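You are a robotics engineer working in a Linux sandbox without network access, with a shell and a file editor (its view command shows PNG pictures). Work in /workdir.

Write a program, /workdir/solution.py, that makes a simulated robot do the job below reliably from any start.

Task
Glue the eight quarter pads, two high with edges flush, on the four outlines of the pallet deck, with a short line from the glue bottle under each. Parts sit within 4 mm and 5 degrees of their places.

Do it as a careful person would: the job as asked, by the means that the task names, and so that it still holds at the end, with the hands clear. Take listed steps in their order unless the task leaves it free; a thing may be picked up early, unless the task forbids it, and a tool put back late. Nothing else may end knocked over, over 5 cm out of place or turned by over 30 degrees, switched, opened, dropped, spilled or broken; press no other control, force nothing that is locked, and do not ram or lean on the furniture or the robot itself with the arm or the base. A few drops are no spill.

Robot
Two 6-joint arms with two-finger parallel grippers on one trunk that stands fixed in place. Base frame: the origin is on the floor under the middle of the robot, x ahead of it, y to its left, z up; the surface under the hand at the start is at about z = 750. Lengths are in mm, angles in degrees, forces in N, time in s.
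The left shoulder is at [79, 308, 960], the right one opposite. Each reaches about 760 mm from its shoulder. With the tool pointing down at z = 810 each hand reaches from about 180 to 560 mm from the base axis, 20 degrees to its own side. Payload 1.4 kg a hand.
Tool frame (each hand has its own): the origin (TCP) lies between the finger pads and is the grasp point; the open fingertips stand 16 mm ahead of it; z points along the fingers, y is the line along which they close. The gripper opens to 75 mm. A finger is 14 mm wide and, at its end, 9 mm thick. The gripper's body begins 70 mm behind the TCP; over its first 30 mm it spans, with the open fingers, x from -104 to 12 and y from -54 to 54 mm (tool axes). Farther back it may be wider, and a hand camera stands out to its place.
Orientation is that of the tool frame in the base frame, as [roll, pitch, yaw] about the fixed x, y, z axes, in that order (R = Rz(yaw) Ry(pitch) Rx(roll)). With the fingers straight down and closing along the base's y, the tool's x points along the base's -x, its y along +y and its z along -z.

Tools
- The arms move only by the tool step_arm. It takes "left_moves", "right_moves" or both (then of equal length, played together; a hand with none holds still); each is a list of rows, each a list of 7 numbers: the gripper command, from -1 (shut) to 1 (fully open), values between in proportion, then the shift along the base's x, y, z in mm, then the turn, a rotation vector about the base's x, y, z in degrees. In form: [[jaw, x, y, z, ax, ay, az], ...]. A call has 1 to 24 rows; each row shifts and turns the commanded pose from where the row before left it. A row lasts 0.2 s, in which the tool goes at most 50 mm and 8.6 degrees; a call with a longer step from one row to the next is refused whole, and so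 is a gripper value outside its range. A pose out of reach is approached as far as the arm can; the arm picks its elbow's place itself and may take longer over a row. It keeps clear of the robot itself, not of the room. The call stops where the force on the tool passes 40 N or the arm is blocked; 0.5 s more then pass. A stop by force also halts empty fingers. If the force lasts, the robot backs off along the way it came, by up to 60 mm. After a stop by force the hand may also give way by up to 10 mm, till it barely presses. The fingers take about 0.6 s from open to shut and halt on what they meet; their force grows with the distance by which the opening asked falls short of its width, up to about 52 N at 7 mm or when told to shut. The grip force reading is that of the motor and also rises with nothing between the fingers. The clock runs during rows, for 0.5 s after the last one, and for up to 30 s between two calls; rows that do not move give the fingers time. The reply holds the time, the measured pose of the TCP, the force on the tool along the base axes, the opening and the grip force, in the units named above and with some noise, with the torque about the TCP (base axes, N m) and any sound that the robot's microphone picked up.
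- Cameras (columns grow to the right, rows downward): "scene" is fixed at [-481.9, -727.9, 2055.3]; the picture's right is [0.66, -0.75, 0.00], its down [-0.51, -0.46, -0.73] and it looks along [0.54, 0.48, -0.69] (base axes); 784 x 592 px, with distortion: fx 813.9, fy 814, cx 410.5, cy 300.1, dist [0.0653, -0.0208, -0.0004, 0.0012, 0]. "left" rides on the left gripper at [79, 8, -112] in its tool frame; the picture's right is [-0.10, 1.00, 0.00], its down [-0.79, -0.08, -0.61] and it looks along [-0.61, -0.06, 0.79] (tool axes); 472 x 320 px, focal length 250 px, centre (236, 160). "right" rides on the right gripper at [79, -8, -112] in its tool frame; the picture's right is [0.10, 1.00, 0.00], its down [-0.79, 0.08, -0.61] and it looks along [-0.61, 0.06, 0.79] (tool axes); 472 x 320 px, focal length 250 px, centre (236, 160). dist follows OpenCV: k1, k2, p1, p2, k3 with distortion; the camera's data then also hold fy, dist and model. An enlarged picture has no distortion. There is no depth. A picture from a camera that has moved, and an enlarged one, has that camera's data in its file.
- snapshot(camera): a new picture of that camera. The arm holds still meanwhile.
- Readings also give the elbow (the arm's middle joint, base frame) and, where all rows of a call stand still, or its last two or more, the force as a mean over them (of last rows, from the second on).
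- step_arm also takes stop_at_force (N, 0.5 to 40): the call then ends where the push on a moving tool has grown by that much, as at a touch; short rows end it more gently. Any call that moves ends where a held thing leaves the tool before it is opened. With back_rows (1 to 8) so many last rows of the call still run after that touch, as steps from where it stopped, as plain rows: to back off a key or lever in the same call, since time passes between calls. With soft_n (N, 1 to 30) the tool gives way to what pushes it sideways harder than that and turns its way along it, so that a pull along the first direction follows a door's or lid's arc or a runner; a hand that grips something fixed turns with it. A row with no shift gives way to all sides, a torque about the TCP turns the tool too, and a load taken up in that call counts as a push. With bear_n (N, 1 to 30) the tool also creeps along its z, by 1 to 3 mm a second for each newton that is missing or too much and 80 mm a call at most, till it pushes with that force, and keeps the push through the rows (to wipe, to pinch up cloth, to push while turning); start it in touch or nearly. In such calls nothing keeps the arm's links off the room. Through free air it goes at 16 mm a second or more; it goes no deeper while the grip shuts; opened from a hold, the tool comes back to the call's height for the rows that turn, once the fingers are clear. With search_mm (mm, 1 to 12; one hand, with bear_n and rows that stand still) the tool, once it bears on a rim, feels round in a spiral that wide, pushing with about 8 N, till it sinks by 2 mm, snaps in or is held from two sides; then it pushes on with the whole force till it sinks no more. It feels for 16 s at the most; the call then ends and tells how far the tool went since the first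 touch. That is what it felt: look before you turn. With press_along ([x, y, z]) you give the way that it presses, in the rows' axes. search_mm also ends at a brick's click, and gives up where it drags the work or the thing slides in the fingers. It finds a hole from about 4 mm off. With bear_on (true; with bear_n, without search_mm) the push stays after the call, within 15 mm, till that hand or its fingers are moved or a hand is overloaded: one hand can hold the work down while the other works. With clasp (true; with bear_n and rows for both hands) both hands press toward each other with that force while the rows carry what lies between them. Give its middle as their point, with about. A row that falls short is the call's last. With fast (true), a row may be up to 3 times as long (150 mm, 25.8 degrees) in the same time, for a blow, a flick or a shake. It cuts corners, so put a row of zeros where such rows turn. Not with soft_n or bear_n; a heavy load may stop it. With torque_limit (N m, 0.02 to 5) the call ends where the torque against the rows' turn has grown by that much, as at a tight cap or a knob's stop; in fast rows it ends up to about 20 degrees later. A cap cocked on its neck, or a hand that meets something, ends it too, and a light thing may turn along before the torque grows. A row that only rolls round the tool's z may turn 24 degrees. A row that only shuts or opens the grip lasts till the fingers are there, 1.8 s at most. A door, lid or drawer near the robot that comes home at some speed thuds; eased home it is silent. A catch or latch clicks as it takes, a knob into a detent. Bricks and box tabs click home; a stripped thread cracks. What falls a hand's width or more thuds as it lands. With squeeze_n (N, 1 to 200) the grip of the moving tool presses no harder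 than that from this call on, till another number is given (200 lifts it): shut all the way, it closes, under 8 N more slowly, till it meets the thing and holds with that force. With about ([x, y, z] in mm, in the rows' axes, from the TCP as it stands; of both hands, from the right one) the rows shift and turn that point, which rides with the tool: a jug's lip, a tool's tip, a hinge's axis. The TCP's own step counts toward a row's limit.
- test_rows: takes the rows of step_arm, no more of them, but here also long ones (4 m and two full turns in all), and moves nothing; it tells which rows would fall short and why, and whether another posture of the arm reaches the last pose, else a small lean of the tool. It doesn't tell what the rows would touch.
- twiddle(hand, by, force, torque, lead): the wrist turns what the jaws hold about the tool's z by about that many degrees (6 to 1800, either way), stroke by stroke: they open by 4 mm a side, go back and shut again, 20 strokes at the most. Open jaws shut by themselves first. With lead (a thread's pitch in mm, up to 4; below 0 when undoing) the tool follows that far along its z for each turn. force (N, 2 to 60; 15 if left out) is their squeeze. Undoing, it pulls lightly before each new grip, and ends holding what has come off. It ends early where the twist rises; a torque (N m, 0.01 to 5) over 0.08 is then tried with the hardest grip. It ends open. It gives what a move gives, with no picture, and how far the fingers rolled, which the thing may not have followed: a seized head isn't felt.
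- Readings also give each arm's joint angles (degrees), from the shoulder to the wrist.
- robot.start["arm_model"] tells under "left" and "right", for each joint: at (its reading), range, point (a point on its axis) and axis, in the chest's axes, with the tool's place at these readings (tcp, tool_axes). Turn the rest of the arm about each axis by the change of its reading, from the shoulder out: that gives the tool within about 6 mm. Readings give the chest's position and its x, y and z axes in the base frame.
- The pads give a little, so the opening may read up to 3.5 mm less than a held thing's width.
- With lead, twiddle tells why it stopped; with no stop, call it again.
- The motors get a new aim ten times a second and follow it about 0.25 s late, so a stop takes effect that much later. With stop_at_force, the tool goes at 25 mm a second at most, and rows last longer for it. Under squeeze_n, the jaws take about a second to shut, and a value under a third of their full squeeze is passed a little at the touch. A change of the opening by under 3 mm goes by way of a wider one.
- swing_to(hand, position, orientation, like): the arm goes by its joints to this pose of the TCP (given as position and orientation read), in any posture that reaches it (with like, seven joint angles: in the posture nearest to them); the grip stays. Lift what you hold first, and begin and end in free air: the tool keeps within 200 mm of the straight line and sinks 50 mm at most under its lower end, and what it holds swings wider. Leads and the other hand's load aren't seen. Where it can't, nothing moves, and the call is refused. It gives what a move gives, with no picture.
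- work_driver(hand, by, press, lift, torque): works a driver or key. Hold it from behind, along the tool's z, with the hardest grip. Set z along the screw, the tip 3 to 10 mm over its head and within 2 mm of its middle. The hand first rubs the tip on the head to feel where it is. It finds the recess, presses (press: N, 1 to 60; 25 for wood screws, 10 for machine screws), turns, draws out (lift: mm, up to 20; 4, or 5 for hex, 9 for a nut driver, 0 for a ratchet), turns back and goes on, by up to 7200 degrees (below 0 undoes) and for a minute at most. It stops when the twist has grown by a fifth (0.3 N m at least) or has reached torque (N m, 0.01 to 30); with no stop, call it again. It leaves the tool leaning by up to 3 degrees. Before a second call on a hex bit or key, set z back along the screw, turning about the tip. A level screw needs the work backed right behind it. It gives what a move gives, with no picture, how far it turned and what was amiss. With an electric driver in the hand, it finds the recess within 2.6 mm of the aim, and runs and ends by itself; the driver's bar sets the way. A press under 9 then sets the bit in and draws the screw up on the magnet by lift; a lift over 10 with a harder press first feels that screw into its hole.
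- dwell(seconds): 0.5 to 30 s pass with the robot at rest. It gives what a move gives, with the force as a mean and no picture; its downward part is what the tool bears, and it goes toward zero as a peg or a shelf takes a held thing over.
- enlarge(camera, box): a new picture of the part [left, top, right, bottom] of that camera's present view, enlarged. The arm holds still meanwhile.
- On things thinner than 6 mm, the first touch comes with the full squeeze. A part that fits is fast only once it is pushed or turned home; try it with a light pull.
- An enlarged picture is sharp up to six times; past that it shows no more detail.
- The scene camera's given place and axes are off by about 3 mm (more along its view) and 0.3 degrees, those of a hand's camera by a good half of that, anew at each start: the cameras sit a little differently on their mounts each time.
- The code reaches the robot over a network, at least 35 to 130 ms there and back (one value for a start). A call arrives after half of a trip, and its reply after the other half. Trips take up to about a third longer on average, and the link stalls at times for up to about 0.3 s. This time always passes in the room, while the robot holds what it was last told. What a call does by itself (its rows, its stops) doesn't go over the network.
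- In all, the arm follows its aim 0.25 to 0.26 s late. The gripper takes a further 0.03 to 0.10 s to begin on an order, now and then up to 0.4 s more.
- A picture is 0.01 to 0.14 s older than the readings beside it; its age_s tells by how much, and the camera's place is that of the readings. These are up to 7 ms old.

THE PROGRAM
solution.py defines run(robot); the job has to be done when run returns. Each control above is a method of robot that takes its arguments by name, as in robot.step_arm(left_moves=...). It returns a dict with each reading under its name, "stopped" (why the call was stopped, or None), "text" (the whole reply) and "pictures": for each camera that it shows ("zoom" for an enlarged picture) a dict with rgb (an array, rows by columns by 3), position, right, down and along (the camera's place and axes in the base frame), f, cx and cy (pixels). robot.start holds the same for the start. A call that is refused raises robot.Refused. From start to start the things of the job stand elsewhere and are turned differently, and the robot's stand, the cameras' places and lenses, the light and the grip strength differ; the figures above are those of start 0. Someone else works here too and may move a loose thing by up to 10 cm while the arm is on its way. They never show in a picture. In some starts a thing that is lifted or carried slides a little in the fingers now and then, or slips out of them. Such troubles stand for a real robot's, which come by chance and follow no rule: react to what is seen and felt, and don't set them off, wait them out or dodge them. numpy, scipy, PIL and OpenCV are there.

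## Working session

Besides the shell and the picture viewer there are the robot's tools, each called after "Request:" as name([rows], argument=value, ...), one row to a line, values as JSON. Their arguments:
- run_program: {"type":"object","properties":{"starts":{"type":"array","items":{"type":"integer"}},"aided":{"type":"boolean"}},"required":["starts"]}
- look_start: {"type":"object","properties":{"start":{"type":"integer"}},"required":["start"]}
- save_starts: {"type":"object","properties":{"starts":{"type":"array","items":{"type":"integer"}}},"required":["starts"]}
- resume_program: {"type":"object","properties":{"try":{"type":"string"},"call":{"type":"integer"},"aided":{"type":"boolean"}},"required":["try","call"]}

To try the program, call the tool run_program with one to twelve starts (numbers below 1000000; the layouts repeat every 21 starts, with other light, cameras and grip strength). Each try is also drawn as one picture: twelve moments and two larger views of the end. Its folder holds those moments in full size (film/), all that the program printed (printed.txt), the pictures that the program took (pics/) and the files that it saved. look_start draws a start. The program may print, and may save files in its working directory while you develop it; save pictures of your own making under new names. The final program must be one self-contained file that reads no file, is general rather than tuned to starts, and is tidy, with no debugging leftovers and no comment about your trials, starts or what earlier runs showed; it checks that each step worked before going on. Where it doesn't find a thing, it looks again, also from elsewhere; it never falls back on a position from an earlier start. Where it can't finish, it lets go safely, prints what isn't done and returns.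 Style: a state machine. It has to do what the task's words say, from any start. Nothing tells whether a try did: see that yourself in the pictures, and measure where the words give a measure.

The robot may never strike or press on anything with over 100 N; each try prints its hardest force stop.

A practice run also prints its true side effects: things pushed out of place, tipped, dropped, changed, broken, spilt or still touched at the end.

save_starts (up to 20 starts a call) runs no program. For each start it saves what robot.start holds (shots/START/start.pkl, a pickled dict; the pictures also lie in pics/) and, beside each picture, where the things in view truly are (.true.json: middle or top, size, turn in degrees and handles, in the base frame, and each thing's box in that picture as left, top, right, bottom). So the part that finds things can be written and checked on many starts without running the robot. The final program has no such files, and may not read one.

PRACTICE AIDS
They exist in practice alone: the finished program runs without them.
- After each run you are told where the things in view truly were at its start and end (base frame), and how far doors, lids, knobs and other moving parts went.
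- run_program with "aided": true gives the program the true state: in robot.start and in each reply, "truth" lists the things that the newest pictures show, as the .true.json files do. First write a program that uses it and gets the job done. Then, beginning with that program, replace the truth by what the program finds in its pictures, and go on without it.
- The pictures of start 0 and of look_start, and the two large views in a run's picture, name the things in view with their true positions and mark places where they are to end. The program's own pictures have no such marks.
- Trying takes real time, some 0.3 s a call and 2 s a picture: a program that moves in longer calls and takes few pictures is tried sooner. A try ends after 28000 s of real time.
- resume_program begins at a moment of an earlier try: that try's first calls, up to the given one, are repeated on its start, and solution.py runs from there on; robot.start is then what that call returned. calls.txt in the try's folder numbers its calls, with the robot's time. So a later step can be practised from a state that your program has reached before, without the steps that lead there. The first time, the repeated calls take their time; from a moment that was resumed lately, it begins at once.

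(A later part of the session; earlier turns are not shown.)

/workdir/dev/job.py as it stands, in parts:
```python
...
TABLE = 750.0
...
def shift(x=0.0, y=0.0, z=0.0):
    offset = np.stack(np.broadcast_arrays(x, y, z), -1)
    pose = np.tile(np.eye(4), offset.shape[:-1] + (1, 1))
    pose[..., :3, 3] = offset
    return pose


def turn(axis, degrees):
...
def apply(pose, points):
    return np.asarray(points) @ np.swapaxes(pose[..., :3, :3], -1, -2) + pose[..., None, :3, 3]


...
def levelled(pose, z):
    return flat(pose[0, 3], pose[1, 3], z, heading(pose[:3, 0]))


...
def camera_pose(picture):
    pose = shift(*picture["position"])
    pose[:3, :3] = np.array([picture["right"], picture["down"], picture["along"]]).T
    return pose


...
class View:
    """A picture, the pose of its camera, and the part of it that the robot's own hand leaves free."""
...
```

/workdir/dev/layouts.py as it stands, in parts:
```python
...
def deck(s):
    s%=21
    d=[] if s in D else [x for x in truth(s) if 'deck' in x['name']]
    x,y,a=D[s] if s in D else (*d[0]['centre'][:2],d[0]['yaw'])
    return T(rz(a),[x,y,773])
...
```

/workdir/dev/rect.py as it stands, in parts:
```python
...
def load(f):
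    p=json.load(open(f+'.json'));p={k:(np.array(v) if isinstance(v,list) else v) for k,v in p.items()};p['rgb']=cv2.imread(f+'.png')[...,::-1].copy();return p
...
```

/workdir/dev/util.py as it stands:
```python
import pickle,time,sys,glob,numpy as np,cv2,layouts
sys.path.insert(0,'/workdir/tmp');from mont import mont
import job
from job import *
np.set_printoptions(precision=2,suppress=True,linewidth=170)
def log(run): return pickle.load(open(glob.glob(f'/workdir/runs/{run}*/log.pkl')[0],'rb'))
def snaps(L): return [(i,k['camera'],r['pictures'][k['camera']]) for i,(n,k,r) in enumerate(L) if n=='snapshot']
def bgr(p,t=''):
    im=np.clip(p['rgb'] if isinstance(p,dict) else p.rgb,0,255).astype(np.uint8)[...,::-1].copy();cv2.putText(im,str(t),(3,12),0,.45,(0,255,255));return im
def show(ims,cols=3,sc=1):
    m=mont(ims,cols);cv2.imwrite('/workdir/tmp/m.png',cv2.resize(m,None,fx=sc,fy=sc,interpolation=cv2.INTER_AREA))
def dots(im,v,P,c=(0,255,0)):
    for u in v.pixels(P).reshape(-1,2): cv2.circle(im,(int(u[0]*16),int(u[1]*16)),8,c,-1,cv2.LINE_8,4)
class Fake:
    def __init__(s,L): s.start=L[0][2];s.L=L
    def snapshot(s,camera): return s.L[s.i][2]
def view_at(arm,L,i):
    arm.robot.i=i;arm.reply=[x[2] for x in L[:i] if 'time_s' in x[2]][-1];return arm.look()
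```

Request:
run_program(starts=[9], aided=true)

```text
start 9: the program ran to its end; ended at 0 s after 10 calls; force stops 0; side effects: none; picture: runs/014_start9/film.png
truly, at the start (base frame, mm): quarter pad middle [374.0, 134.0, 765.0], turned 170.0 degrees; quarter pad middle [39.0, 506.0, 765.0], turned -167.0 degrees; quarter pad middle [493.0, 167.0, 765.0], turned -32.0 degrees; quarter pad middle [93.0, 613.0, 765.0], turned -58.0 degrees; quarter pad middle [528.0, 245.0, 765.0], turned -45.0 degrees; quarter pad middle [316.0, 593.0, 765.0], turned -61.0 degrees; quarter pad middle [564.0, 532.0, 765.0], turned 23.0 degrees; quarter pad middle [156.0, 717.0, 765.0], turned -41.0 degrees; corner post middle [39.0, 802.0, 821.0], turned -135.0 degrees; long wall middle [-100.0, 755.0, 808.0], turned -45.0 degrees; long wall middle [-77.0, 779.0, 808.0], turned -45.0 degrees; short wall middle [-147.0, 709.0, 808.0], turned -45.0 degrees; white divider middle [-124.0, 732.0, 800.0], turned -45.0 degrees; short wall middle [-170.0, 685.0, 808.0], turned -45.0 degrees; corner post middle [-4.0, 845.0, 821.0], turned 135.0 degrees; pallet deck middle [279.0, 378.0, 765.0], turned -45.0 degrees
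truly, at the end (base frame, mm): quarter pad middle [374.0, 134.0, 765.0], turned 170.0 degrees; quarter pad middle [39.0, 506.0, 765.0], turned -167.0 degrees; quarter pad middle [493.0, 167.0, 765.0], turned -32.0 degrees; quarter pad middle [93.0, 613.0, 765.0], turned -58.0 degrees; quarter pad middle [528.0, 245.0, 765.0], turned -45.0 degrees; quarter pad middle [316.0, 593.0, 765.0], turned -61.0 degrees; quarter pad middle [564.0, 532.0, 765.0], turned 23.0 degrees; quarter pad middle [156.0, 717.0, 765.0], turned -41.0 degrees; corner post middle [39.0, 802.0, 821.0], turned -135.0 degrees; long wall middle [-100.0, 755.0, 808.0], turned -45.0 degrees; long wall middle [-77.0, 779.0, 808.0], turned -45.0 degrees; short wall middle [-147.0, 709.0, 808.0], turned -45.0 degrees; white divider middle [-124.0, 732.0, 800.0], turned -45.0 degrees; short wall middle [-170.0, 685.0, 808.0], turned -45.0 degrees; corner post middle [-4.0, 845.0, 821.0], turned 135.0 degrees; pallet deck middle [279.0, 378.0, 765.0], turned -45.0 degrees
x230 body out model 26 | every row is in reach
x200 body out model 24 | every row is in reach
x185 body out model 9 | every row is in reach
x170 body out model -5 | left hand would fall short: row 2 (row 2: the arm would meet the robot's body; short by 76.0 mm and 0.0 degrees; no clear posture reaches the last pose from here)
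x150 body out model -21 | left hand would fall short: row 2 (row 2: the arm would meet the robot's body; short by 77.0 mm and 0.0 degrees; no clear posture reaches the last pose from here)
x120 body out model -21 | left hand would fall short: row 1, 2 (row 1: the arm would meet the robot's body; short by 14.0 mm and 0.0 degrees; no clear posture reaches the last pose from here)
t0 b0 model -26 | left hand would fall short: row 2 (row 2: the arm would meet the robot's body; short by 84.0 mm and 0.0 degrees; no clear posture reaches the last pose from here)
t0 b-24 model -23 | left hand would fall short: row 2 (row 2: the arm would meet the robot's body; short by 83.0 mm and 0.0 degrees; no clear posture reaches the last pose from here)
t-20 b-24 model -11 | left hand would fall short: row 2 (row 2: the arm would meet the robot's body; short by 85.0 mm and 0.0 degrees; no clear posture reaches the last pose from here)
t-30 b-34 model -1 | left hand would fall short: row 2 (row 2: the arm would meet the robot's body; short by 83.0 mm and 0.0 degrees; no clear posture reaches the last pose from here)
```

```bash
cd /workdir/dev; python - <<'E'
from util import *
ims=[]
class RB: start=pickle.load(open('../shots/0/start.pkl','rb'))
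for s in (17,7,3,12):
    st=pickle.load(open(f'../shots/{s}/start.pkl','rb'));p=st['pictures']['scene'];v=View(p,camera_pose(p))
    im=bgr(p,s);D=layouts.deck(s);f=levelled(D,TABLE)@shift(y=262.)@turn(X,-20)
    dots(im,v,apply(f,[(x,0,0) for x in range(-400,51,10)]+[(50,0,z) for z in range(0,290,10)]))
    ims.append(im)
show(ims,2,1)
E
```

```text
(no output)
```

View /workdir/tmp/m.png

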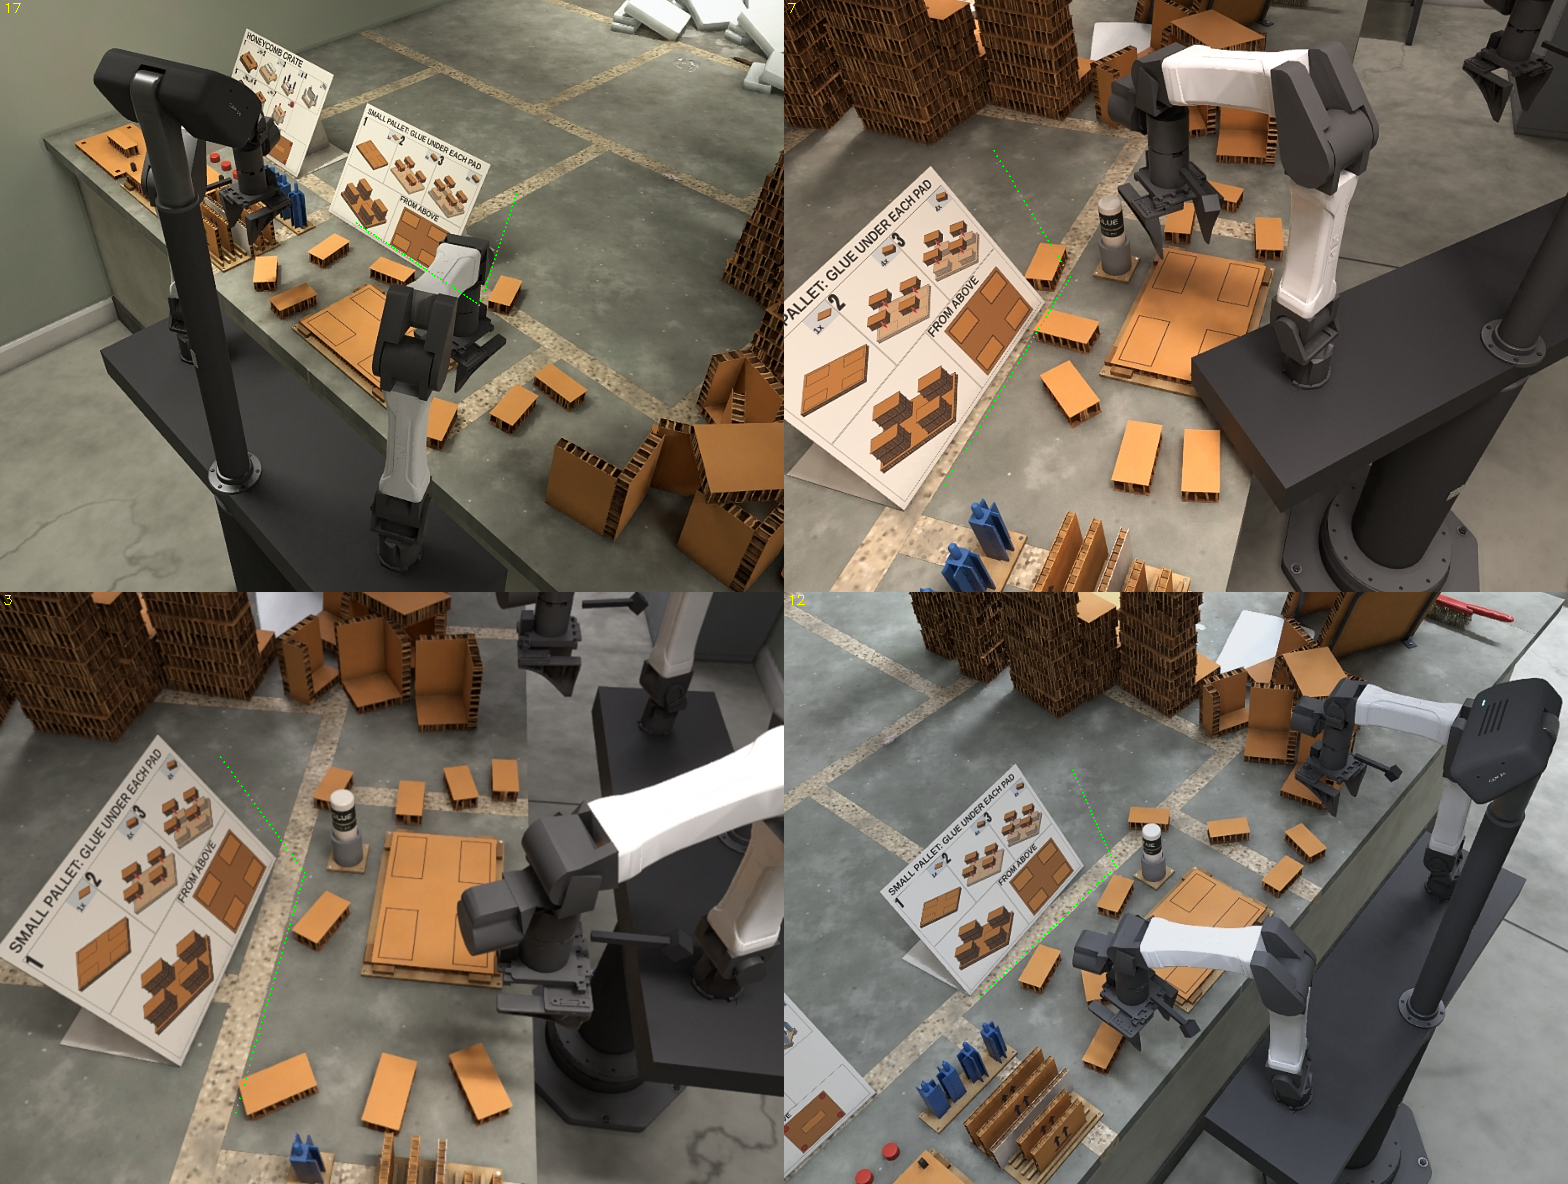

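```bash
cd /workdir/dev; for r in 009 010 011 012; do ls ../runs/${r}_start1/pics/*.png | wc -l; done; python - <<'E'
from util import *
ims=[]
for r in ('011','012'):
    L=log(r)
    for i,c,p in snaps(L):
        if c!='scene': ims.append(bgr(p,f'{r} {i}'))
print(len(ims));show(ims[:20],5,.6)
E
```

```text
25
20
7
6
13
```

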